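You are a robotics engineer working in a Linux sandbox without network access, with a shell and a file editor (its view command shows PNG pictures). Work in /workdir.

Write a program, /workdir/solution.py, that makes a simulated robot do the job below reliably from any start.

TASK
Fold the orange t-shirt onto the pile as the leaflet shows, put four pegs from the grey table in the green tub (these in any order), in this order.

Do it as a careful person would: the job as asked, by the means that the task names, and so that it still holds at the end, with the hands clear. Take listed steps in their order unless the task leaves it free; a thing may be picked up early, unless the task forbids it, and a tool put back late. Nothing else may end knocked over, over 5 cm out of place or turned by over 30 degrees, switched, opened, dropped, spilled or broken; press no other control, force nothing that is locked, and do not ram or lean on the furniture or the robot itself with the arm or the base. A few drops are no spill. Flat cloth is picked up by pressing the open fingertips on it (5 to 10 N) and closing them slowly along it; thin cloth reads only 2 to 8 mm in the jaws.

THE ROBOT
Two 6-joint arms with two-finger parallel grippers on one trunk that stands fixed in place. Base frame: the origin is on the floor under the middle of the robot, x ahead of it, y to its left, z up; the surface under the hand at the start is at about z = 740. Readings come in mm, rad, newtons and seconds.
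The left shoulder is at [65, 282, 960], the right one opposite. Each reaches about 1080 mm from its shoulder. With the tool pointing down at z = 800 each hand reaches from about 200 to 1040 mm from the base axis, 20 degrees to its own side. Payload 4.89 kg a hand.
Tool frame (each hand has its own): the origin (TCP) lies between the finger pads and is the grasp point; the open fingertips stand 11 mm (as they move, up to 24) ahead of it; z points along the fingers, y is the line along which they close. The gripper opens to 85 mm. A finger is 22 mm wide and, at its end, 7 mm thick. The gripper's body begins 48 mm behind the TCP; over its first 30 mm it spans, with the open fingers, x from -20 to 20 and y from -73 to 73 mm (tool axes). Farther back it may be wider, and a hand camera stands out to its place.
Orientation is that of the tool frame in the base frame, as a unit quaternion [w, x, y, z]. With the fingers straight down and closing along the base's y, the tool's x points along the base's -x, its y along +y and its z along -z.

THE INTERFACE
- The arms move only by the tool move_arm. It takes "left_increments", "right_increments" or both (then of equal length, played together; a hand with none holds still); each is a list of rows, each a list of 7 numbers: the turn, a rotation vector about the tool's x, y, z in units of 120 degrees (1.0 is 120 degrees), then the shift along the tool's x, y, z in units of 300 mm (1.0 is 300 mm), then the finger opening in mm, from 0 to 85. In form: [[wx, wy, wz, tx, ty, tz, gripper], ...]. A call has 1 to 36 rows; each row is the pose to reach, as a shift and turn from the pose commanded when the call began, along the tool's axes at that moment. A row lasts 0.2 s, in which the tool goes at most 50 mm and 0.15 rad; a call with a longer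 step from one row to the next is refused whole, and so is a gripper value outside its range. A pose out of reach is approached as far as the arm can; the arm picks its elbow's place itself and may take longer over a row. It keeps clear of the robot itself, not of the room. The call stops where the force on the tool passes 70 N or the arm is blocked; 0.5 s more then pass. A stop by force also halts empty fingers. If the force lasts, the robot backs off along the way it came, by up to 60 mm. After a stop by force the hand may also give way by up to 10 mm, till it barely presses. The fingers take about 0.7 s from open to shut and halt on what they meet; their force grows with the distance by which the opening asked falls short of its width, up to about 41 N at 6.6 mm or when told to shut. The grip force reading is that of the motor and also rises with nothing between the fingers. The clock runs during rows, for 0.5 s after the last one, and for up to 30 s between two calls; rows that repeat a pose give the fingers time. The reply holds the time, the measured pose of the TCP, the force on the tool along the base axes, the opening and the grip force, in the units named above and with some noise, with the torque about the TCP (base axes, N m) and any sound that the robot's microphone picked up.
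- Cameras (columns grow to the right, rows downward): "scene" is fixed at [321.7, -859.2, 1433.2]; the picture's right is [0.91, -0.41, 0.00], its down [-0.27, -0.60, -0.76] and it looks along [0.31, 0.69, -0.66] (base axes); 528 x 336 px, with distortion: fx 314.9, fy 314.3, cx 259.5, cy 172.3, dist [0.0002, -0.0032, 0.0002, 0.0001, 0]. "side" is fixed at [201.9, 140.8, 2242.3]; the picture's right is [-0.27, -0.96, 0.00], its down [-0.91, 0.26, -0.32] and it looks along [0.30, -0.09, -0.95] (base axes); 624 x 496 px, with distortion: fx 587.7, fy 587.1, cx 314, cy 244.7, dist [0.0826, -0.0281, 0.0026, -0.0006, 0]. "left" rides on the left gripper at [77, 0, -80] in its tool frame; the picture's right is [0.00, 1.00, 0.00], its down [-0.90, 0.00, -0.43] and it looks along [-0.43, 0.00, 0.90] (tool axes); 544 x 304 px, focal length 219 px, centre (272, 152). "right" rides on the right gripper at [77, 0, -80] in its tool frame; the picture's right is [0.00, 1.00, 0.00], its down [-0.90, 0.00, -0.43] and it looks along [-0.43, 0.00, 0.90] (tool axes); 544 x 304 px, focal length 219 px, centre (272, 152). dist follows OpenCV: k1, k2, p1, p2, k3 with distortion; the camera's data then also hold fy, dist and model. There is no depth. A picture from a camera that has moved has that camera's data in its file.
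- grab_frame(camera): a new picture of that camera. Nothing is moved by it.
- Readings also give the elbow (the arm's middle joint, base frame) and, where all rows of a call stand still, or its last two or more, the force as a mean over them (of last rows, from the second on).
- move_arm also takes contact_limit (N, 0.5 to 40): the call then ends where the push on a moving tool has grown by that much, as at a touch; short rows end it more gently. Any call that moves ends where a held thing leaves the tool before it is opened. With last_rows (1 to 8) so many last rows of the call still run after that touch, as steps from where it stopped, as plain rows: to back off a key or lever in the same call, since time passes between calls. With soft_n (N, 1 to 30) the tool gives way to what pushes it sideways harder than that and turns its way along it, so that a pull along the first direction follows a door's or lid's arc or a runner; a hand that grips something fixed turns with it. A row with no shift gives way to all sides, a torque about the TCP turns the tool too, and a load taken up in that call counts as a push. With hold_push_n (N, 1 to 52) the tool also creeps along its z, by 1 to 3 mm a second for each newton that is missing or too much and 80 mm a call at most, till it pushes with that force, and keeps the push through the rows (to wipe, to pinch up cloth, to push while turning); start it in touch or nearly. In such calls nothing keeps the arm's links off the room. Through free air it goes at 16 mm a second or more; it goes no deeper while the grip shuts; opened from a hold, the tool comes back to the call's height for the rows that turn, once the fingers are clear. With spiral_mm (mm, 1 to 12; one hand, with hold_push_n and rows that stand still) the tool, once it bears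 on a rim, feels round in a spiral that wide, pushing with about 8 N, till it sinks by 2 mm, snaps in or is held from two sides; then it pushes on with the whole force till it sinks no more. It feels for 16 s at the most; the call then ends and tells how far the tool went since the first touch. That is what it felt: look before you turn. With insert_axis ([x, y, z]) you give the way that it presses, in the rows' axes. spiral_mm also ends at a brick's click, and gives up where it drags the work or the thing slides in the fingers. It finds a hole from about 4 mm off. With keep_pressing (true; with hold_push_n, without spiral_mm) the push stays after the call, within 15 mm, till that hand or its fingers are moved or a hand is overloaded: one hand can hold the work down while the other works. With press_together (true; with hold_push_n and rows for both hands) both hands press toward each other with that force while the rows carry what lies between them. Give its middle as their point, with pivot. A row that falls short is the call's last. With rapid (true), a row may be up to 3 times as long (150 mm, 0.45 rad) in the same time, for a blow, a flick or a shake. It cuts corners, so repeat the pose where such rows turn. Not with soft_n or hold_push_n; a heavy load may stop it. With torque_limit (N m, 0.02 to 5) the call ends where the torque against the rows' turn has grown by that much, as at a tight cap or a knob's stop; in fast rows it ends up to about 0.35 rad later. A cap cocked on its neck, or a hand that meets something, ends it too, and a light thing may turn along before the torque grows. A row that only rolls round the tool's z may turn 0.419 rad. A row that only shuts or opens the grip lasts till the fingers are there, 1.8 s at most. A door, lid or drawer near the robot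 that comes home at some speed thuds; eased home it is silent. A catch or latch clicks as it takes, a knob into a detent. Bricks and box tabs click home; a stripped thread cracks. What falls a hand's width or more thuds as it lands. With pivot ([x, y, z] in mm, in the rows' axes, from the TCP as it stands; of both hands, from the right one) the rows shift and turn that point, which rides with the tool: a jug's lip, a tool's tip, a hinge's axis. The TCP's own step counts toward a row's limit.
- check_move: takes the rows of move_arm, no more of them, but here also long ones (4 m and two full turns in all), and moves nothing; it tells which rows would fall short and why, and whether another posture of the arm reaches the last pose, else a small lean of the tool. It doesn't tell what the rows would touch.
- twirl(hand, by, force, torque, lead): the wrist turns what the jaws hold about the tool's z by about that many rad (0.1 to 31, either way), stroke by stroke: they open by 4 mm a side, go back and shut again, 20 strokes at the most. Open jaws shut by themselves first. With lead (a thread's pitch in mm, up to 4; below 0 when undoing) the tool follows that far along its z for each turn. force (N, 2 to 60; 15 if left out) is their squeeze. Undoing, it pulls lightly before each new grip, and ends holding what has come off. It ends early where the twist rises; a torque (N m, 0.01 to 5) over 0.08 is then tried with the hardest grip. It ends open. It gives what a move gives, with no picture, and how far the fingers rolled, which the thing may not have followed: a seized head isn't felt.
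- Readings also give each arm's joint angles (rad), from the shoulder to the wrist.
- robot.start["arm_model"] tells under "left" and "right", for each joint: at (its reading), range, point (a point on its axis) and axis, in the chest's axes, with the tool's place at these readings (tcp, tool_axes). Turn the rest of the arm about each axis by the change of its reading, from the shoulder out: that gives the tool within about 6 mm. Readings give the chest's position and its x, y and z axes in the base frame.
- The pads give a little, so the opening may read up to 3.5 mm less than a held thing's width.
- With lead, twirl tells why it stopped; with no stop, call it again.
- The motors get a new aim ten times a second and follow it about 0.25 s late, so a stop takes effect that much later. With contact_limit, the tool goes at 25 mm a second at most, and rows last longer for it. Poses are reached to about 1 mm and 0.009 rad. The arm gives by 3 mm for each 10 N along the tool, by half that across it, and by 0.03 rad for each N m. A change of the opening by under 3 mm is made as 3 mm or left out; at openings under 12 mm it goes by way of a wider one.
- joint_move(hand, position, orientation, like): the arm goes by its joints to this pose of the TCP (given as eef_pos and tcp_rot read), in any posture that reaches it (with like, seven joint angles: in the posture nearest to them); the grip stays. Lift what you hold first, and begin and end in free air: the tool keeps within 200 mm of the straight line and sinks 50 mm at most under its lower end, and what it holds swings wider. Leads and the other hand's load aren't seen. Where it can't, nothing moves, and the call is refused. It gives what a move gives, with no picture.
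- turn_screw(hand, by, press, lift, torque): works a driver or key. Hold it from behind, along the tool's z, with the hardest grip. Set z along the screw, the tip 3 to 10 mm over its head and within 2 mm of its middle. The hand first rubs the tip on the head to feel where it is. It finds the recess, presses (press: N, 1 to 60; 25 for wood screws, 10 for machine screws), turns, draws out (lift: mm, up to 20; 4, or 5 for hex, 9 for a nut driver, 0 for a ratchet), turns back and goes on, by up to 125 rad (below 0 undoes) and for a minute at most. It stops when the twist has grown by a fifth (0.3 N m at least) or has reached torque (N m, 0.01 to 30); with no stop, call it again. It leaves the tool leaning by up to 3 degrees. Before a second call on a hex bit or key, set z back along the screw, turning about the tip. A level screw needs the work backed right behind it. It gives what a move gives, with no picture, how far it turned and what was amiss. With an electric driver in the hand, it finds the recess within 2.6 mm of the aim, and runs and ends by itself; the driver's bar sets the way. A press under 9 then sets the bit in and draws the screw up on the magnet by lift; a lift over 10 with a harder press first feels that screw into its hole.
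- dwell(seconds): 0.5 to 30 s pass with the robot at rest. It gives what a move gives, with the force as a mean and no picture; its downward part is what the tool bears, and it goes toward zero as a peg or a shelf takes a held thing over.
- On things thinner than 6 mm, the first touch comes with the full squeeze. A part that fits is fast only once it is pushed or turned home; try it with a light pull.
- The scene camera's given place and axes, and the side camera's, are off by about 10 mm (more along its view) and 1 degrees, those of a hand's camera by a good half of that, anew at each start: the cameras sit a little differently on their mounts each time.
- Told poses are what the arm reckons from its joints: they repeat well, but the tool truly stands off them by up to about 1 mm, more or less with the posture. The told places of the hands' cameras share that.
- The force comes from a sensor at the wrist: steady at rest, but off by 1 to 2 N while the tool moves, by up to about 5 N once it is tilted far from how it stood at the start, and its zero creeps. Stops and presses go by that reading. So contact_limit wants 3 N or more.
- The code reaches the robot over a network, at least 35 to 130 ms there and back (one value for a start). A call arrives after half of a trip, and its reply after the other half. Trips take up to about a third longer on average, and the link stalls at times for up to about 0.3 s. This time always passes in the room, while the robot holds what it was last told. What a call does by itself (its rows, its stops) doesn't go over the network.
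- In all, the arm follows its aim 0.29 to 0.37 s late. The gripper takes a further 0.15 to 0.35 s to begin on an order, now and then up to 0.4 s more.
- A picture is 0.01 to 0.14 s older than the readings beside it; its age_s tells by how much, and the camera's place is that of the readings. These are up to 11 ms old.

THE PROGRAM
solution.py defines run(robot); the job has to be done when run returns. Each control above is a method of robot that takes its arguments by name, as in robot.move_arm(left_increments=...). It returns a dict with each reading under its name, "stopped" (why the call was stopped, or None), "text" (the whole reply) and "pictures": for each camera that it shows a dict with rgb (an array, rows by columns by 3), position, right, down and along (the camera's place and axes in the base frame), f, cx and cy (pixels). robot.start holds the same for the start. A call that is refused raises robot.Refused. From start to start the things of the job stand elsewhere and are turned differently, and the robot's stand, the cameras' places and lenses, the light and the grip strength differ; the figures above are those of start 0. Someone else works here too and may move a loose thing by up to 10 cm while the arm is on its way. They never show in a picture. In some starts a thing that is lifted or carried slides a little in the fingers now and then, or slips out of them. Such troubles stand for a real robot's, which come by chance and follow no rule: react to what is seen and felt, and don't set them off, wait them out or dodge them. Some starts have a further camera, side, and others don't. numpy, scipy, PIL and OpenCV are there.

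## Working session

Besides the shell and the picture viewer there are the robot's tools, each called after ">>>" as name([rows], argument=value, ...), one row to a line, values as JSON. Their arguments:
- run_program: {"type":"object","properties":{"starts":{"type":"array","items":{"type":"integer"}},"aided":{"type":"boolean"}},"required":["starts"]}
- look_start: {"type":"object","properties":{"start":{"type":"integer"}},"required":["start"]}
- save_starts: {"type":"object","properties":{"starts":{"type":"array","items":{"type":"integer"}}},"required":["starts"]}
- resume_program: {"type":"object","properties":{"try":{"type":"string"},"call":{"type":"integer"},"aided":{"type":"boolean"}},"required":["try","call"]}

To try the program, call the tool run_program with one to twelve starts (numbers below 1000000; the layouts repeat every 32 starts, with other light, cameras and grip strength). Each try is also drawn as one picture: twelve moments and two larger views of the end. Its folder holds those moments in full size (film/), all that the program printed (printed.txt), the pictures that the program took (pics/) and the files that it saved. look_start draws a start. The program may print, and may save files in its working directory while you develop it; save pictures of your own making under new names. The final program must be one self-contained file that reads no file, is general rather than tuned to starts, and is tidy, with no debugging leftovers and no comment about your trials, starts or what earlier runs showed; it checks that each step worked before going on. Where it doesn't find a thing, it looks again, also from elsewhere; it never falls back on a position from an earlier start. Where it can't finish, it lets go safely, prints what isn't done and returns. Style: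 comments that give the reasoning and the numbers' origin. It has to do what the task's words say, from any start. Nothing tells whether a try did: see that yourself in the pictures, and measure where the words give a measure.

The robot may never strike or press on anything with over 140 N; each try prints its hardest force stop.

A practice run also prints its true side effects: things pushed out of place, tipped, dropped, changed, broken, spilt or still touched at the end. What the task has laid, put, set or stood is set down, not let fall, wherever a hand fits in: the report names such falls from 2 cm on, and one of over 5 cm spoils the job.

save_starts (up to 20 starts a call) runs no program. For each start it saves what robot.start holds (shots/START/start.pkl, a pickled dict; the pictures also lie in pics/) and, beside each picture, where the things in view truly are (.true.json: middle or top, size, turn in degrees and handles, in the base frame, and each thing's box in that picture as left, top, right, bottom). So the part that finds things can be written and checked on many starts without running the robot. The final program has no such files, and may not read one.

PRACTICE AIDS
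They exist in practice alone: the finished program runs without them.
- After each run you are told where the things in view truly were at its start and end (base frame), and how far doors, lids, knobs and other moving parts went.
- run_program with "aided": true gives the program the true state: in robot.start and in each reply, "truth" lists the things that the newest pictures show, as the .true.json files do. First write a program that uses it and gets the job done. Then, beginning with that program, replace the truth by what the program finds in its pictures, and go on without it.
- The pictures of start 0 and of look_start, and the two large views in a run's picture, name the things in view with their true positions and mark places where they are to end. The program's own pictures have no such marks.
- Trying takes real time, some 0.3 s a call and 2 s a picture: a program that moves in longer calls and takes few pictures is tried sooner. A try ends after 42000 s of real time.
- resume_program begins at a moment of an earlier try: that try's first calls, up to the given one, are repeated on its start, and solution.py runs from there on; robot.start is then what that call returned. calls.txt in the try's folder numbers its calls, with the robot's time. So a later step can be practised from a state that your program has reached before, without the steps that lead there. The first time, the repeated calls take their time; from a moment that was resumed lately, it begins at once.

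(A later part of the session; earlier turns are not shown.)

>>> run_program(starts=[28,2,6,8,13,19,29,17,22,25,20,27], aided=true)

```text
start 28: the program ran to its end; ended at 84 s after 36 calls; force stops 0; side effects: none; picture: runs/006_start28/film.png
truly, at the start (base frame, mm): orange t-shirt middle [621.0, 70.0, 742.0], its own corners (two of the hem, then the upper outer ends) [[381.0, 224.0, 742.0], [399.0, -108.0, 742.0], [749.0, -176.0, 743.0], [723.0, 328.0, 743.0]], the middle of its top edge [824.0, 81.0, 742.0], 100% lying open; peg middle [441.0, 591.0, 748.0], turned -167.0 degrees; green tub top [593.0, 451.0, 743.0], turned 29.0 degrees; peg middle [741.0, -225.0, 748.0], turned -17.0 degrees; peg middle [398.0, 447.0, 748.0], turned -79.0 degrees; peg middle [867.0, -196.0, 748.0], turned -59.0 degrees; green tub middle [593.0, 451.0, 767.0], turned 29.0 degrees; folded t-shirt middle [521.0, -309.0, 771.0], turned -98.0 degrees; folded t-shirt middle [518.0, -323.0, 750.0], turned -101.0 degrees; leaflet middle [997.0, 171.0, 873.0], turned -86.0 degrees
truly, at the end (base frame, mm): orange t-shirt middle [592.0, 77.0, 748.0], its own corners (two of the hem, then the upper outer ends) [[801.0, 117.0, 758.0], [804.0, 71.0, 766.0], [462.0, 100.0, 760.0], [501.0, 54.0, 754.0]], the middle of its top edge [393.0, 65.0, 742.0], 53% lying open; peg middle [441.0, 591.0, 748.0], turned -167.0 degrees; green tub top [593.0, 451.0, 743.0], turned 29.0 degrees; peg middle [741.0, -225.0, 748.0], turned -17.0 degrees; peg middle [398.0, 447.0, 748.0], turned -79.0 degrees; peg middle [867.0, -196.0, 748.0], turned -59.0 degrees; green tub middle [593.0, 451.0, 767.0], turned 29.0 degrees; folded t-shirt middle [521.0, -309.0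, 771.0], turned -98.0 degrees; folded t-shirt middle [518.0, -323.0, 750.0], turned -101.0 degrees
28 (24, -5, 3) two
[pinch] t=6.2 real=182.5 l:[404.8 212.1 765.9] F[-1.5 -0.6  4. ] w4.8 g4.0 r:[421.1 -92.9 765.7] F[-1.2  0.3  3.8] w2.8 g20.8 
top 765.0
length 423.79830108201236
[pinch] t=37.4 real=121.3 l:[746.1 217.4 766.2] F[-0.3  1.   7.7] w2.4 g20.4 r:[487.6 265.7 766.4] F[0.4 2.1 6.5] w4.4 g4.1 
top 773.0
[pinch] t=65.4 real=212.6 r:[759.8 -58.5 766. ] F[0.6 0.3 5.8] w4.4 g20.4 l:[ 483.9 -158.4  767.3] F[ 0.5 -1.4  7.1] w4.8 g6.4 
top 784.0

start 2: the program ran to its end; ended at 78 s after 36 calls; force stops 0; side effects: none; picture: runs/006_start2/film.png
truly, at the start (base frame, mm): orange t-shirt middle [513.0, -2.0, 742.0], its own corners (two of the hem, then the upper outer ends) [[281.0, 164.0, 742.0], [282.0, -169.0, 742.0], [628.0, -254.0, 743.0], [627.0, 250.0, 743.0]], the middle of its top edge [716.0, -2.0, 742.0], 100% lying open; peg middle [659.0, -370.0, 748.0], turned 27.0 degrees; peg middle [754.0, 523.0, 748.0], turned 157.0 degrees; peg middle [942.0, 390.0, 748.0], turned 10.0 degrees; peg middle [663.0, -514.0, 748.0], turned 87.0 degrees; green tub middle [461.0, 428.0, 767.0], turned 17.0 degrees; folded t-shirt middle [420.0, -458.0, 771.0], turned -99.0 degrees; folded t-shirt middle [417.0, -472.0, 750.0], turned -102.0 degrees
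truly, at the end (base frame, mm): orange t-shirt middle [478.0, 0.0, 748.0], its own corners (two of the hem, then the upper outer ends) [[691.0, 31.0, 766.0], [697.0, -29.0, 761.0], [351.0, 33.0, 756.0], [359.0, -23.0, 751.0]], the middle of its top edge [281.0, 4.0, 742.0], 53% lying open; peg middle [659.0, -370.0, 748.0], turned 27.0 degrees; green tub top [461.0, 428.0, 743.0], turned 17.0 degrees; peg middle [754.0, 523.0, 748.0], turned 157.0 degrees; peg middle [942.0, 390.0, 748.0], turned 10.0 degrees; peg middle [663.0, -514.0, 748.0], turned 87.0 degrees; folded t-shirt middle [420.0, -458.0, 771.0], turned -99.0 degrees; green tub middle [461.0, 428.0, 767.0], turned 17.0 degrees; folded t-shirt middle [417.0, -472.0, 750.0], turned -102.0 degrees
2 (28, -4, 3) two
[pinch] t=6.2 real=193.0 l:[307.4 150.7 765.7] F[-0.8  0.4  8.2] w5.2 g2.9 r:[ 309.  -155.   765.5] F[-3.1 -1.  10.6] w4.8 g3.1 
top 756.0
length 429.0419559903204
[pinch] t=35.1 real=109.5 l:[641.9 133.6 766. ] F[0.4 1.5 6.5] w4.4 g3.4 r:[359.4 208.5 766.6] F[0.4 1.8 6.7] w4.4 g9.4 
top 768.0
[pinch] t=60.9 real=152.1 r:[ 644.9 -135.7  765.8] F[-0.5 -2.4  7. ] w6.0 g8.3 l:[ 357.3 -224.2  766.7] F[ 1.3 -2.2  6.7] w4.8 g5.3 
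top 778.0

start 6: the program ran to its end; ended at 81 s after 36 calls; force stops 0; side effects: none; picture: runs/006_start6/film.png
truly, at the start (base frame, mm): orange t-shirt middle [464.0, -46.0, 742.0], its own corners (two of the hem, then the upper outer ends) [[225.0, 110.0, 742.0], [240.0, -223.0, 742.0], [590.0, -293.0, 743.0], [567.0, 211.0, 743.0]], the middle of its top edge [667.0, -37.0, 742.0], 100% lying open; peg middle [654.0, 418.0, 748.0], turned 80.0 degrees; green tub top [398.0, 266.0, 743.0], turned -28.0 degrees; peg middle [937.0, -401.0, 748.0], turned -169.0 degrees; peg middle [938.0, 291.0, 748.0], turned -10.0 degrees; peg middle [795.0, -419.0, 748.0], turned -122.0 degrees; folded t-shirt middle [418.0, -466.0, 771.0], turned -82.0 degrees; folded t-shirt middle [420.0, -469.0, 750.0], turned -84.0 degrees; green tub middle [398.0, 266.0, 767.0], turned -28.0 degrees; leaflet middle [809.0, -69.0, 873.0], turned -89.0 degrees
truly, at the end (base frame, mm): orange t-shirt middle [424.0, -25.0, 747.0], its own corners (two of the hem, then the upper outer ends) [[640.0, 30.0, 768.0], [646.0, -65.0, 764.0], [292.0, -31.0, 763.0], [293.0, 113.0, 753.0]], the middle of its top edge [227.0, -49.0, 742.0], 62% lying open; peg middle [654.0, 418.0, 748.0], turned 80.0 degrees; green tub top [398.0, 266.0, 743.0], turned -28.0 degrees; peg middle [937.0, -401.0, 748.0], turned -169.0 degrees; peg middle [938.0, 291.0, 748.0], turned -10.0 degrees; peg middle [795.0, -419.0, 748.0], turned -122.0 degrees; folded t-shirt middle [418.0, -466.0, 771.0], turned -82.0 degrees; folded t-shirt middle [420.0, -469.0, 750.0], turned -84.0 degrees; green tub middle [398.0, 266.0, 767.0], turned -28.0 degrees
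6 (32, 2, 0) two
[pinch] t=6.2 real=160.1 l:[257.8  97.7 765.9] F[0.4 0.6 6.2] w5.1 g4.6 r:[ 270.5 -208.   766.1] F[ 0.9 -0.2  4.2] w3.8 g9.5 
top 764.0
length 429.2286686604239
[pinch] t=35.2 real=110.5 l:[582.8  91.8 766.2] F[-1.1  2.5  8.1] w5.1 g6.2 r:[273.4  91.  767.7] F[1.5 1.7 6.9] w0.0 g29.0 
top 768.0
[pinch] t=62.5 real=169.5 r:[ 598.  -169.3  766.1] F[ 1.2 -1.4  7.6] w3.8 g35.8 l:[ 309.8 -270.8  766.3] F[ 1.4 -2.   6.7] w1.3 g36.1 
top 768.0

start 8: the program ran to its end; ended at 80 s after 36 calls; force stops 0; side effects: none; picture: runs/006_start8/film.png
truly, at the start (base frame, mm): orange t-shirt middle [604.0, -5.0, 742.0], its own corners (two of the hem, then the upper outer ends) [[364.0, 150.0, 742.0], [381.0, -183.0, 742.0], [731.0, -251.0, 743.0], [706.0, 253.0, 743.0]], the middle of its top edge [807.0, 5.0, 742.0], 100% lying open; peg middle [932.0, -349.0, 748.0], turned -156.0 degrees; green tub top [497.0, 339.0, 743.0], turned -161.0 degrees; peg middle [1030.0, 251.0, 748.0], turned -153.0 degrees; peg middle [833.0, -508.0, 748.0], turned -121.0 degrees; peg middle [806.0, 350.0, 748.0], turned -86.0 degrees; green tub middle [497.0, 339.0, 767.0], turned -161.0 degrees; folded t-shirt middle [536.0, -444.0, 771.0], turned -98.0 degrees; folded t-shirt middle [533.0, -458.0, 750.0], turned -101.0 degrees
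truly, at the end (base frame, mm): orange t-shirt middle [575.0, 3.0, 749.0], its own corners (two of the hem, then the upper outer ends) [[733.0, 71.0, 770.0], [762.0, -48.0, 757.0], [472.0, -4.0, 752.0], [505.0, 31.0, 758.0]], the middle of its top edge [375.0, -7.0, 742.0], 52% lying open; peg middle [932.0, -349.0, 748.0], turned -156.0 degrees; green tub top [497.0, 339.0, 743.0], turned -161.0 degrees; peg middle [1030.0, 251.0, 748.0], turned -153.0 degrees; peg middle [833.0, -508.0, 748.0], turned -121.0 degrees; peg middle [806.0, 350.0, 748.0], turned -86.0 degrees; folded t-shirt middle [536.0, -444.0, 771.0], turned -98.0 degrees; folded t-shirt middle [533.0, -458.0, 750.0], turned -101.0 degrees; green tub middle [497.0, 339.0, 767.0], turned -161.0 degrees
8 (33, 5, 0) two
[pinch] t=6.9 real=221.3 l:[397.3 138.1 765.9] F[-0.3  0.6  8.7] w4.1 g25.8 r:[ 412.9 -167.4  766.9] F[-2.  -0.1  7.6] w4.1 g7.7 
top 765.0
length 383.04895248518824
[pinch] t=35.0 real=128.8 l:[733.1 130.4 766.4] F[0.4 2.4 6.5] w6.0 g9.7 r:[497.5 156.9 767.7] F[1.5 1.8 7. ] w3.6 g26.0 
top 783.0
[pinch] t=61.4 real=138.7 r:[ 746.4 -125.8  767.2] F[-0.4 -2.1  6.9] w4.1 g3.1 l:[ 494.9 -203.9  766.4] F[ 1.  -1.4  6.5] w4.3 g5.5 
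top 782.0

start 13: the program ran to its end; ended at 77 s after 36 calls; force stops 0; side effects: none; picture: runs/006_start13/film.png
truly, at the start (base frame, mm): orange t-shirt middle [571.0, 20.0, 742.0], its own corners (two of the hem, then the upper outer ends) [[331.0, 174.0, 742.0], [349.0, -158.0, 742.0], [699.0, -226.0, 743.0], [673.0, 278.0, 743.0]], the middle of its top edge [774.0, 31.0, 742.0], 100% lying open; peg middle [981.0, -454.0, 748.0], turned -80.0 degrees; green tub top [436.0, 488.0, 743.0], turned 0.0 degrees; peg middle [735.0, -471.0, 748.0], turned -120.0 degrees; peg middle [920.0, 512.0, 748.0], turned 15.0 degrees; peg middle [659.0, 381.0, 748.0], turned -31.0 degrees; folded t-shirt middle [534.0, -349.0, 771.0], turned -85.0 degrees; folded t-shirt middle [536.0, -355.0, 750.0], turned -88.0 degrees; green tub middle [436.0, 488.0, 767.0], turned 0.0 degrees
truly, at the end (base frame, mm): orange t-shirt middle [538.0, 2.0, 748.0], its own corners (two of the hem, then the upper outer ends) [[742.0, 59.0, 753.0], [754.0, -90.0, 773.0], [481.0, -72.0, 773.0], [391.0, 29.0, 746.0]], the middle of its top edge [337.0, -5.0, 742.0], 65% lying open; peg middle [981.0, -454.0, 748.0], turned -80.0 degrees; green tub top [436.0, 488.0, 743.0], turned 0.0 degrees; peg middle [735.0, -471.0, 748.0], turned -120.0 degrees; peg middle [920.0, 512.0, 748.0], turned 15.0 degrees; peg middle [659.0, 381.0, 748.0], turned -31.0 degrees; green tub middle [436.0, 488.0, 767.0], turned 0.0 degrees; folded t-shirt middle [534.0, -349.0, 771.0], turned -85.0 degrees; folded t-shirt middle [536.0, -355.0, 750.0], turned -88.0 degrees
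13 (24, -6, 0) two
[pinch] t=6.2 real=156.5 l:[355.9 162.2 766.2] F[0.3 0.3 4.2] w2.4 g29.0 r:[ 371.3 -144.   766. ] F[-1.9  0.5  6.1] w2.4 g28.4 
top 770.0
length 419.4356327256901
[pinch] t=35.6 real=113.3 l:[695.  156.9 766.8] F[-0.7  2.4  7. ] w2.4 g28.6 r:[386.4 163.9 768.1] F[1.7 1.5 7.3] w4.8 g3.2 
top 776.0
[pinch] t=60.1 real=155.4 r:[ 712.7 -106.8  766.4] F[ 0.  -2.2  7.1] w2.8 g28.5 l:[ 481.6 -172.7  766.3] F[ 2.2 -1.6  7.9] w3.6 g28.9 
[fold] t=61.8 real=91.5 r:[708.5 -65.2 792.5] F[ 0.9 -0.8 -0.8] w2.8 g28.4 l:[478.3 -85.5 831.7] F[ 0.3 -1.2 -1. ] w3.6 g28.6 
    ['left hand out of reach, approached as far as the arm can: row 5 (row 5: the arm would meet the other arm; short by 4.0 mm and 0.017 rad)']
top 778.0

start 19: the program ran to its end; ended at 77 s after 36 calls; force stops 0; side effects: none; picture: runs/006_start19/film.png
truly, at the start (base frame, mm): orange t-shirt middle [603.0, 28.0, 742.0], its own corners (two of the hem, then the upper outer ends) [[365.0, 185.0, 742.0], [379.0, -148.0, 742.0], [728.0, -219.0, 743.0], [707.0, 285.0, 743.0]], the middle of its top edge [806.0, 37.0, 742.0], 100% lying open; peg middle [514.0, -556.0, 748.0], turned -49.0 degrees; green tub top [498.0, 394.0, 743.0], turned -125.0 degrees; peg middle [970.0, -511.0, 748.0], turned 8.0 degrees; peg middle [982.0, 395.0, 748.0], turned 135.0 degrees; peg middle [747.0, 420.0, 748.0], turned 161.0 degrees; folded t-shirt middle [568.0, -348.0, 771.0], turned -85.0 degrees; folded t-shirt middle [570.0, -353.0, 750.0], turned -88.0 degrees; green tub middle [498.0, 394.0, 767.0], turned -125.0 degrees
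truly, at the end (base frame, mm): orange t-shirt middle [567.0, 12.0, 746.0], its own corners (two of the hem, then the upper outer ends) [[782.0, 75.0, 757.0], [777.0, -1.0, 754.0], [494.0, -219.0, 741.0], [425.0, 62.0, 757.0]], the middle of its top edge [373.0, 14.0, 742.0], 71% lying open; peg middle [514.0, -556.0, 748.0], turned -49.0 degrees; green tub top [498.0, 394.0, 743.0], turned -125.0 degrees; peg middle [970.0, -511.0, 748.0], turned 8.0 degrees; peg middle [982.0, 395.0, 748.0], turned 135.0 degrees; peg middle [747.0, 420.0, 748.0], turned 161.0 degrees; green tub middle [498.0, 394.0, 767.0], turned -125.0 degrees; folded t-shirt middle [568.0, -348.0, 771.0], turned -85.0 degrees; folded t-shirt middle [570.0, -353.0, 750.0], turned -88.0 degrees
19 (20, -4, 4) two
[pinch] t=6.3 real=171.5 l:[383.8 171.9 765. ] F[-0.7 -0.3  4.8] w2.3 g5.7 r:[ 396.3 -133.4  765.5] F[-2.2  0.5  6.1] w2.3 g11.0 
top 768.0
length 426.1484483134956
[pinch] t=33.8 real=90.0 l:[726.4 174.9 764.9] F[0.6 1.9 6.2] w2.3 g8.5 r:[413.7 178.  767.8] F[1.9 1.7 7.2] w2.3 g10.5 
top 770.0
[pinch] t=59.8 real=149.1 r:[ 741.9 -113.8  765.3] F[ 0.  -2.1  7.1] w3.3 g3.3 l:[ 453.1 -207.4  765.4] F[ 0.5 -1.4  6.1] w0.0 g1.0 
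top 769.0

start 29: the program ran to its end; ended at 125 s after 58 calls; force stops 0; side effects: none; picture: runs/006_start29/film.png
truly, at the start (base frame, mm): orange t-shirt middle [571.0, -30.0, 742.0], its own corners (two of the hem, then the upper outer ends) [[331.0, 124.0, 742.0], [349.0, -208.0, 742.0], [699.0, -276.0, 743.0], [673.0, 228.0, 743.0]], the middle of its top edge [774.0, -19.0, 742.0], 100% lying open; peg middle [1005.0, -284.0, 748.0], turned -30.0 degrees; peg middle [794.0, 354.0, 748.0], turned -105.0 degrees; peg middle [904.0, -404.0, 748.0], turned -83.0 degrees; peg middle [670.0, 269.0, 748.0], turned -165.0 degrees; green tub middle [408.0, 333.0, 767.0], turned -11.0 degrees; folded t-shirt middle [569.0, -429.0, 771.0], turned -83.0 degrees; folded t-shirt middle [571.0, -433.0, 750.0], turned -85.0 degrees
truly, at the end (base frame, mm): orange t-shirt middle [536.0, -30.0, 748.0], its own corners (two of the hem, then the upper outer ends) [[740.0, 20.0, 746.0], [766.0, -102.0, 751.0], [430.0, -24.0, 759.0], [400.0, 1.0, 760.0]], the middle of its top edge [340.0, -45.0, 742.0], 56% lying open; peg middle [1005.0, -284.0, 748.0], turned -30.0 degrees; green tub top [408.0, 333.0, 743.0], turned -11.0 degrees; peg middle [794.0, 354.0, 748.0], turned -105.0 degrees; peg middle [904.0, -404.0, 748.0], turned -83.0 degrees; peg middle [670.0, 269.0, 748.0], turned -165.0 degrees; folded t-shirt middle [569.0, -429.0, 771.0], turned -83.0 degrees; folded t-shirt middle [571.0, -433.0, 750.0], turned -85.0 degrees; green tub middle [408.0, 333.0, 767.0], turned -11.0 degrees
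29 (24, -5, 3) sleeve
[pinch] t=6.2 real=178.8 l:[354.8 111.6 766.1] F[-1.  -1.2  1.9] w2.8 g5.0 r:[ 370.7 -193.4  765.6] F[-1.4 -0.4  4.4] w3.7 g6.5 
top 764.0
length 421.49881375871036
[pinch] t=33.8 real=95.8 l:[390.2 110.7 768.2] F[0.1 1.3 6.7] w4.8 g4.2 
top 772.0
[pinch] t=59.9 real=113.4 l:[700.  108.2 765.9] F[-0.2  0.6  6.8] w2.8 g6.7 
top 770.0
[pinch] t=83.5 real=83.7 r:[ 454.  -254.5  765.9] F[ 0.2 -1.9  7. ] w4.8 g5.6 
top 769.0
[pinch] t=107.5 real=14.9 r:[ 718.2 -158.7  763.7] F[-1.3 -3.6  5.9] w0.0 g18.3 
top 769.0

start 17: the program ran to its end; ended at 129 s after 58 calls; force stops 0; side effects: none; picture: runs/006_start17/film.png
truly, at the start (base frame, mm): orange t-shirt middle [621.0, -30.0, 742.0], its own corners (two of the hem, then the upper outer ends) [[381.0, 124.0, 742.0], [399.0, -208.0, 742.0], [749.0, -276.0, 743.0], [723.0, 228.0, 743.0]], the middle of its top edge [824.0, -19.0, 742.0], 100% lying open; peg middle [896.0, 503.0, 748.0], turned -82.0 degrees; green tub top [575.0, 357.0, 743.0], turned 171.0 degrees; peg middle [928.0, -461.0, 748.0], turned 31.0 degrees; peg middle [668.0, -590.0, 748.0], turned -43.0 degrees; peg middle [706.0, 455.0, 748.0], turned 101.0 degrees; green tub middle [575.0, 357.0, 767.0], turned 171.0 degrees; folded t-shirt middle [548.0, -411.0, 771.0], turned -86.0 degrees; folded t-shirt middle [549.0, -418.0, 750.0], turned -89.0 degrees
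truly, at the end (base frame, mm): orange t-shirt middle [592.0, -24.0, 748.0], its own corners (two of the hem, then the upper outer ends) [[803.0, 25.0, 759.0], [793.0, -55.0, 746.0], [494.0, -9.0, 760.0], [519.0, -10.0, 750.0]], the middle of its top edge [390.0, -34.0, 742.0], 58% lying open; peg middle [896.0, 503.0, 748.0], turned -82.0 degrees; green tub top [575.0, 357.0, 743.0], turned 171.0 degrees; peg middle [928.0, -461.0, 748.0], turned 31.0 degrees; peg middle [668.0, -590.0, 748.0], turned -43.0 degrees; peg middle [706.0, 455.0, 748.0], turned 101.0 degrees; folded t-shirt middle [548.0, -411.0, 771.0], turned -86.0 degrees; folded t-shirt middle [549.0, -418.0, 750.0], turned -89.0 degrees; green tub middle [575.0, 357.0, 767.0], turned 171.0 degrees
17 (28, -4, 3) sleeve
[pinch] t=6.3 real=172.2 l:[408.4 112.1 766. ] F[-3.1 -1.1  7.3] w3.1 g41.0 r:[ 424.8 -193.   765.6] F[-0.8  0.7  4.6] w2.5 g41.2 
top 764.0
length 421.68353062456686
[pinch] t=34.3 real=91.3 l:[501.  149.4 766.7] F[-0.2  2.3  7.2] w5.6 g7.1 
top 769.0
[pinch] t=59.1 real=122.8 l:[742.3 112.5 766.2] F[-0.2  2.4  6.6] w2.5 g40.3 
top 769.0
[pinch] t=84.3 real=98.7 r:[ 503.9 -235.7  766.8] F[ 0.4 -2.5  7.3] w3.7 g41.0 
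top 770.0
[pinch] t=109.1 real=51.0 r:[ 757.1 -153.   767.7] F[ 0.9 -2.   6.6] w1.9 g41.5 
top 770.0

start 22: the program ran to its end; ended at 125 s after 58 calls; force stops 0; side effects: none; picture: runs/006_start22/film.png
truly, at the start (base frame, mm): orange t-shirt middle [631.0, -15.0, 742.0], its own corners (two of the hem, then the upper outer ends) [[406.0, 160.0, 742.0], [393.0, -172.0, 742.0], [736.0, -272.0, 743.0], [756.0, 232.0, 743.0]], the middle of its top edge [834.0, -24.0, 742.0], 100% lying open; peg middle [984.0, 402.0, 748.0], turned 64.0 degrees; green tub top [570.0, 336.0, 743.0], turned 173.0 degrees; peg middle [764.0, -449.0, 748.0], turned -151.0 degrees; peg middle [572.0, -621.0, 748.0], turned -163.0 degrees; peg middle [791.0, 468.0, 748.0], turned -40.0 degrees; green tub middle [570.0, 336.0, 767.0], turned 173.0 degrees; folded t-shirt middle [535.0, -427.0, 771.0], turned -74.0 degrees; folded t-shirt middle [537.0, -429.0, 750.0], turned -77.0 degrees
truly, at the end (base frame, mm): orange t-shirt middle [602.0, -13.0, 748.0], its own corners (two of the hem, then the upper outer ends) [[812.0, 23.0, 763.0], [804.0, -66.0, 767.0], [512.0, -19.0, 762.0], [526.0, -8.0, 747.0]], the middle of its top edge [395.0, -5.0, 742.0], 58% lying open; peg middle [984.0, 402.0, 748.0], turned 64.0 degrees; green tub top [570.0, 336.0, 743.0], turned 173.0 degrees; peg middle [764.0, -449.0, 748.0], turned -151.0 degrees; peg middle [572.0, -621.0, 748.0], turned -163.0 degrees; peg middle [791.0, 468.0, 748.0], turned -40.0 degrees; folded t-shirt middle [535.0, -427.0, 771.0], turned -74.0 degrees; folded t-shirt middle [537.0, -429.0, 750.0], turned -77.0 degrees; green tub middle [570.0, 336.0, 767.0], turned 173.0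 degrees
22 (32, 2, 0) sleeve
[pinch] t=6.2 real=156.3 l:[437.8 145.4 766.2] F[-1.1  0.6  8.2] w3.3 g40.2 r:[ 424.6 -159.9  765.7] F[-2.3  0.6  7.6] w3.5 g40.2 
top 766.0
length 430.653573072371
[pinch] t=34.3 real=125.8 l:[516.5 168.7 766.5] F[0.9 1.7 6.4] w4.0 g31.8 
top 774.0
[pinch] t=59.5 real=90.2 l:[762.  109.2 766. ] F[-0.8 -1.2  6.6] w2.4 g39.6 
top 769.0
[pinch] t=84.6 real=69.5 r:[ 517.8 -189.6  766.3] F[ 1.6 -2.9  8.3] w3.5 g6.6 
top 770.0
[pinch] t=108.9 real=52.7 r:[ 754.7 -151.7  765.9] F[ 0.4 -2.4  7.8] w4.0 g12.5 
top 770.0

start 25: the program ran to its end; ended at 115 s after 58 calls; force stops 0; side effects: none; picture: runs/006_start25/film.png
truly, at the start (base frame, mm): orange t-shirt middle [519.0, 101.0, 742.0], its own corners (two of the hem, then the upper outer ends) [[287.0, 267.0, 742.0], [288.0, -66.0, 742.0], [635.0, -151.0, 743.0], [633.0, 354.0, 743.0]], the middle of its top edge [722.0, 102.0, 742.0], 100% lying open; peg middle [780.0, -234.0, 748.0], turned 121.0 degrees; green tub top [413.0, 579.0, 743.0], turned -139.0 degrees; peg middle [631.0, 466.0, 748.0], turned -34.0 degrees; peg middle [888.0, 523.0, 748.0], turned 144.0 degrees; peg middle [565.0, -552.0, 748.0], turned -5.0 degrees; green tub middle [413.0, 579.0, 767.0], turned -139.0 degrees; folded t-shirt middle [479.0, -364.0, 771.0], turned -78.0 degrees; folded t-shirt middle [482.0, -366.0, 750.0], turned -81.0 degrees; leaflet middle [888.0, 109.0, 873.0], turned -77.0 degrees
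truly, at the end (base frame, mm): orange t-shirt middle [492.0, 104.0, 748.0], its own corners (two of the hem, then the upper outer ends) [[702.0, 136.0, 757.0], [703.0, 67.0, 757.0], [385.0, 99.0, 760.0], [422.0, 136.0, 756.0]], the middle of its top edge [291.0, 106.0, 742.0], 58% lying open; peg middle [780.0, -234.0, 748.0], turned 121.0 degrees; green tub top [413.0, 579.0, 743.0], turned -139.0 degrees; peg middle [631.0, 466.0, 748.0], turned -34.0 degrees; peg middle [888.0, 523.0, 748.0], turned 144.0 degrees; peg middle [565.0, -552.0, 748.0], turned -5.0 degrees; folded t-shirt middle [479.0, -364.0, 771.0], turned -78.0 degrees; green tub middle [413.0, 579.0, 767.0], turned -139.0 degrees; folded t-shirt middle [482.0, -366.0, 750.0], turned -81.0 degrees
25 (24, -5, 3) corner
[pinch] t=6.4 real=165.4 l:[309.8 253.3 766.4] F[ 0.4 -0.2  1.8] w5.3 g3.1 r:[310.7 -52.2 765.7] F[-0.1  0.   3.6] w3.6 g22.6 
top 765.0
length 429.01048938225273
[pinch] t=32.2 real=85.0 l:[652.2 242.1 766.2] F[-0.8  2.6  7.7] w2.5 g23.0 
top 768.0
[pinch] t=53.6 real=137.1 l:[416.7 278.  766.5] F[1.7 1.7 6.5] w2.0 g22.7 
top 774.0
[pinch] t=76.1 real=83.2 r:[653.8 -39.7 765.5] F[ 0.3 -2.3  7. ] w2.5 g23.3 
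top 774.0
[pinch] t=99.0 real=66.5 r:[ 380.1 -109.5  764.8] F[ 1.8 -2.   7.6] w1.7 g22.7 
top 775.0

start 20: the program ran to its end; ended at 127 s after 58 calls; force stops 0; side effects: none; picture: runs/006_start20/film.png
truly, at the start (base frame, mm): orange t-shirt middle [604.0, 66.0, 742.0], its own corners (two of the hem, then the upper outer ends) [[363.0, 219.0, 742.0], [383.0, -113.0, 742.0], [733.0, -179.0, 743.0], [704.0, 325.0, 743.0]], the middle of its top edge [807.0, 78.0, 742.0], 100% lying open; peg middle [947.0, 353.0, 748.0], turned -160.0 degrees; green tub top [571.0, 537.0, 743.0], turned 123.0 degrees; peg middle [934.0, -404.0, 748.0], turned -176.0 degrees; peg middle [483.0, -502.0, 748.0], turned -63.0 degrees; peg middle [819.0, 423.0, 748.0], turned 109.0 degrees; folded t-shirt middle [531.0, -287.0, 771.0], turned -80.0 degrees; folded t-shirt middle [533.0, -289.0, 750.0], turned -82.0 degrees; green tub middle [571.0, 537.0, 767.0], turned 123.0 degrees
truly, at the end (base frame, mm): orange t-shirt middle [574.0, 52.0, 746.0], its own corners (two of the hem, then the upper outer ends) [[780.0, 114.0, 753.0], [777.0, 48.0, 754.0], [499.0, -174.0, 744.0], [478.0, 53.0, 756.0]], the middle of its top edge [372.0, 56.0, 742.0], 71% lying open; peg middle [947.0, 353.0, 748.0], turned -160.0 degrees; green tub top [571.0, 537.0, 743.0], turned 123.0 degrees; peg middle [934.0, -404.0, 748.0], turned -176.0 degrees; peg middle [483.0, -502.0, 748.0], turned -63.0 degrees; peg middle [819.0, 423.0, 748.0], turned 109.0 degrees; green tub middle [571.0, 537.0, 767.0], turned 123.0 degrees; folded t-shirt middle [531.0, -287.0, 771.0], turned -80.0 degrees; folded t-shirt middle [533.0, -289.0, 750.0], turned -82.0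 degrees
20 (28, -4, 3) corner
[pinch] t=6.4 real=181.0 l:[390.4 207.3 765.9] F[-1.1  0.4  6.3] w4.8 g5.0 r:[408.3 -97.6 765.9] F[-1.6  0.4  5.6] w4.8 g3.9 
top 761.0
length 430.22697497948684
[pinch] t=34.1 real=78.9 l:[727.1 210.8 765.9] F[0.3 2.8 6.9] w5.1 g3.1 
top 767.0
[pinch] t=59.1 real=105.3 l:[451.9 264.2 765.6] F[0.9 1.9 6.8] w4.8 g2.1 
top 775.0
[pinch] t=83.5 real=92.9 r:[742.6 -63.5 766.2] F[-0.7 -2.5  6.8] w4.8 g3.2 
top 775.0
[pinch] t=108.2 real=12.5 r:[ 458.7 -162.9  764.1] F[ 1.5 -4.2  6.4] w0.0 g17.5 
top 775.0

start 27: the program ran to its end; ended at 124 s after 58 calls; force stops 0; side effects: none; picture: runs/006_start27/film.png
truly, at the start (base frame, mm): orange t-shirt middle [622.0, 47.0, 742.0], its own corners (two of the hem, then the upper outer ends) [[382.0, 201.0, 742.0], [400.0, -132.0, 742.0], [748.0, -197.0, 742.0], [723.0, 305.0, 743.0]], the middle of its top edge [825.0, 58.0, 742.0], 100% lying open; peg middle [808.0, -446.0, 748.0], turned 41.0 degrees; green tub top [548.0, 533.0, 743.0], turned -124.0 degrees; peg middle [570.0, -537.0, 748.0], turned 50.0 degrees; peg middle [889.0, 422.0, 748.0], turned 99.0 degrees; peg middle [919.0, 226.0, 748.0], turned -98.0 degrees; folded t-shirt middle [517.0, -350.0, 771.0], turned -77.0 degrees; folded t-shirt middle [520.0, -352.0, 750.0], turned -80.0 degrees; green tub middle [548.0, 533.0, 767.0], turned -124.0 degrees
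truly, at the end (base frame, mm): orange t-shirt middle [600.0, 57.0, 748.0], its own corners (two of the hem, then the upper outer ends) [[811.0, 196.0, 755.0], [791.0, -63.0, 760.0], [480.0, 51.0, 752.0], [552.0, 109.0, 765.0]], the middle of its top edge [400.0, 44.0, 742.0], 63% lying open; peg middle [808.0, -446.0, 748.0], turned 41.0 degrees; green tub top [548.0, 533.0, 743.0], turned -124.0 degrees; peg middle [570.0, -537.0, 748.0], turned 50.0 degrees; peg middle [889.0, 422.0, 748.0], turned 99.0 degrees; peg middle [919.0, 226.0, 748.0], turned -98.0 degrees; green tub middle [548.0, 533.0, 767.0], turned -124.0 degrees; folded t-shirt middle [517.0, -350.0, 771.0], turned -77.0 degrees; folded t-shirt middle [520.0, -352.0, 750.0], turned -80.0 degrees
27 (33, 5, 0) corner
[pinch] t=6.7 real=186.9 l:[415.3 189.6 766.4] F[-1.  -0.6  5.8] w3.2 g42.0 r:[ 431.9 -116.1  766.5] F[-2.1  0.3  6.9] w5.0 g3.8 
top 770.0
length 381.47345910298924
[pinch] t=34.3 real=115.5 l:[753.7 187.1 767.8] F[-0.2  1.4  7.7] w2.9 g42.2 
top 769.0
[pinch] t=58.0 real=114.0 l:[525.3 202.  768. ] F[0.1 2.2 6.6] w4.7 g3.7 
top 785.0
[pinch] t=83.3 real=67.9 r:[767.1 -72.8 767.6] F[ 0.4 -3.   7.7] w4.0 g10.3 
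top 785.0
[pinch] t=108.3 real=60.4 r:[ 498.9 -159.1  766.3] F[ 1.3 -2.1  7.3] w4.0 g12.3 
top 779.0
```

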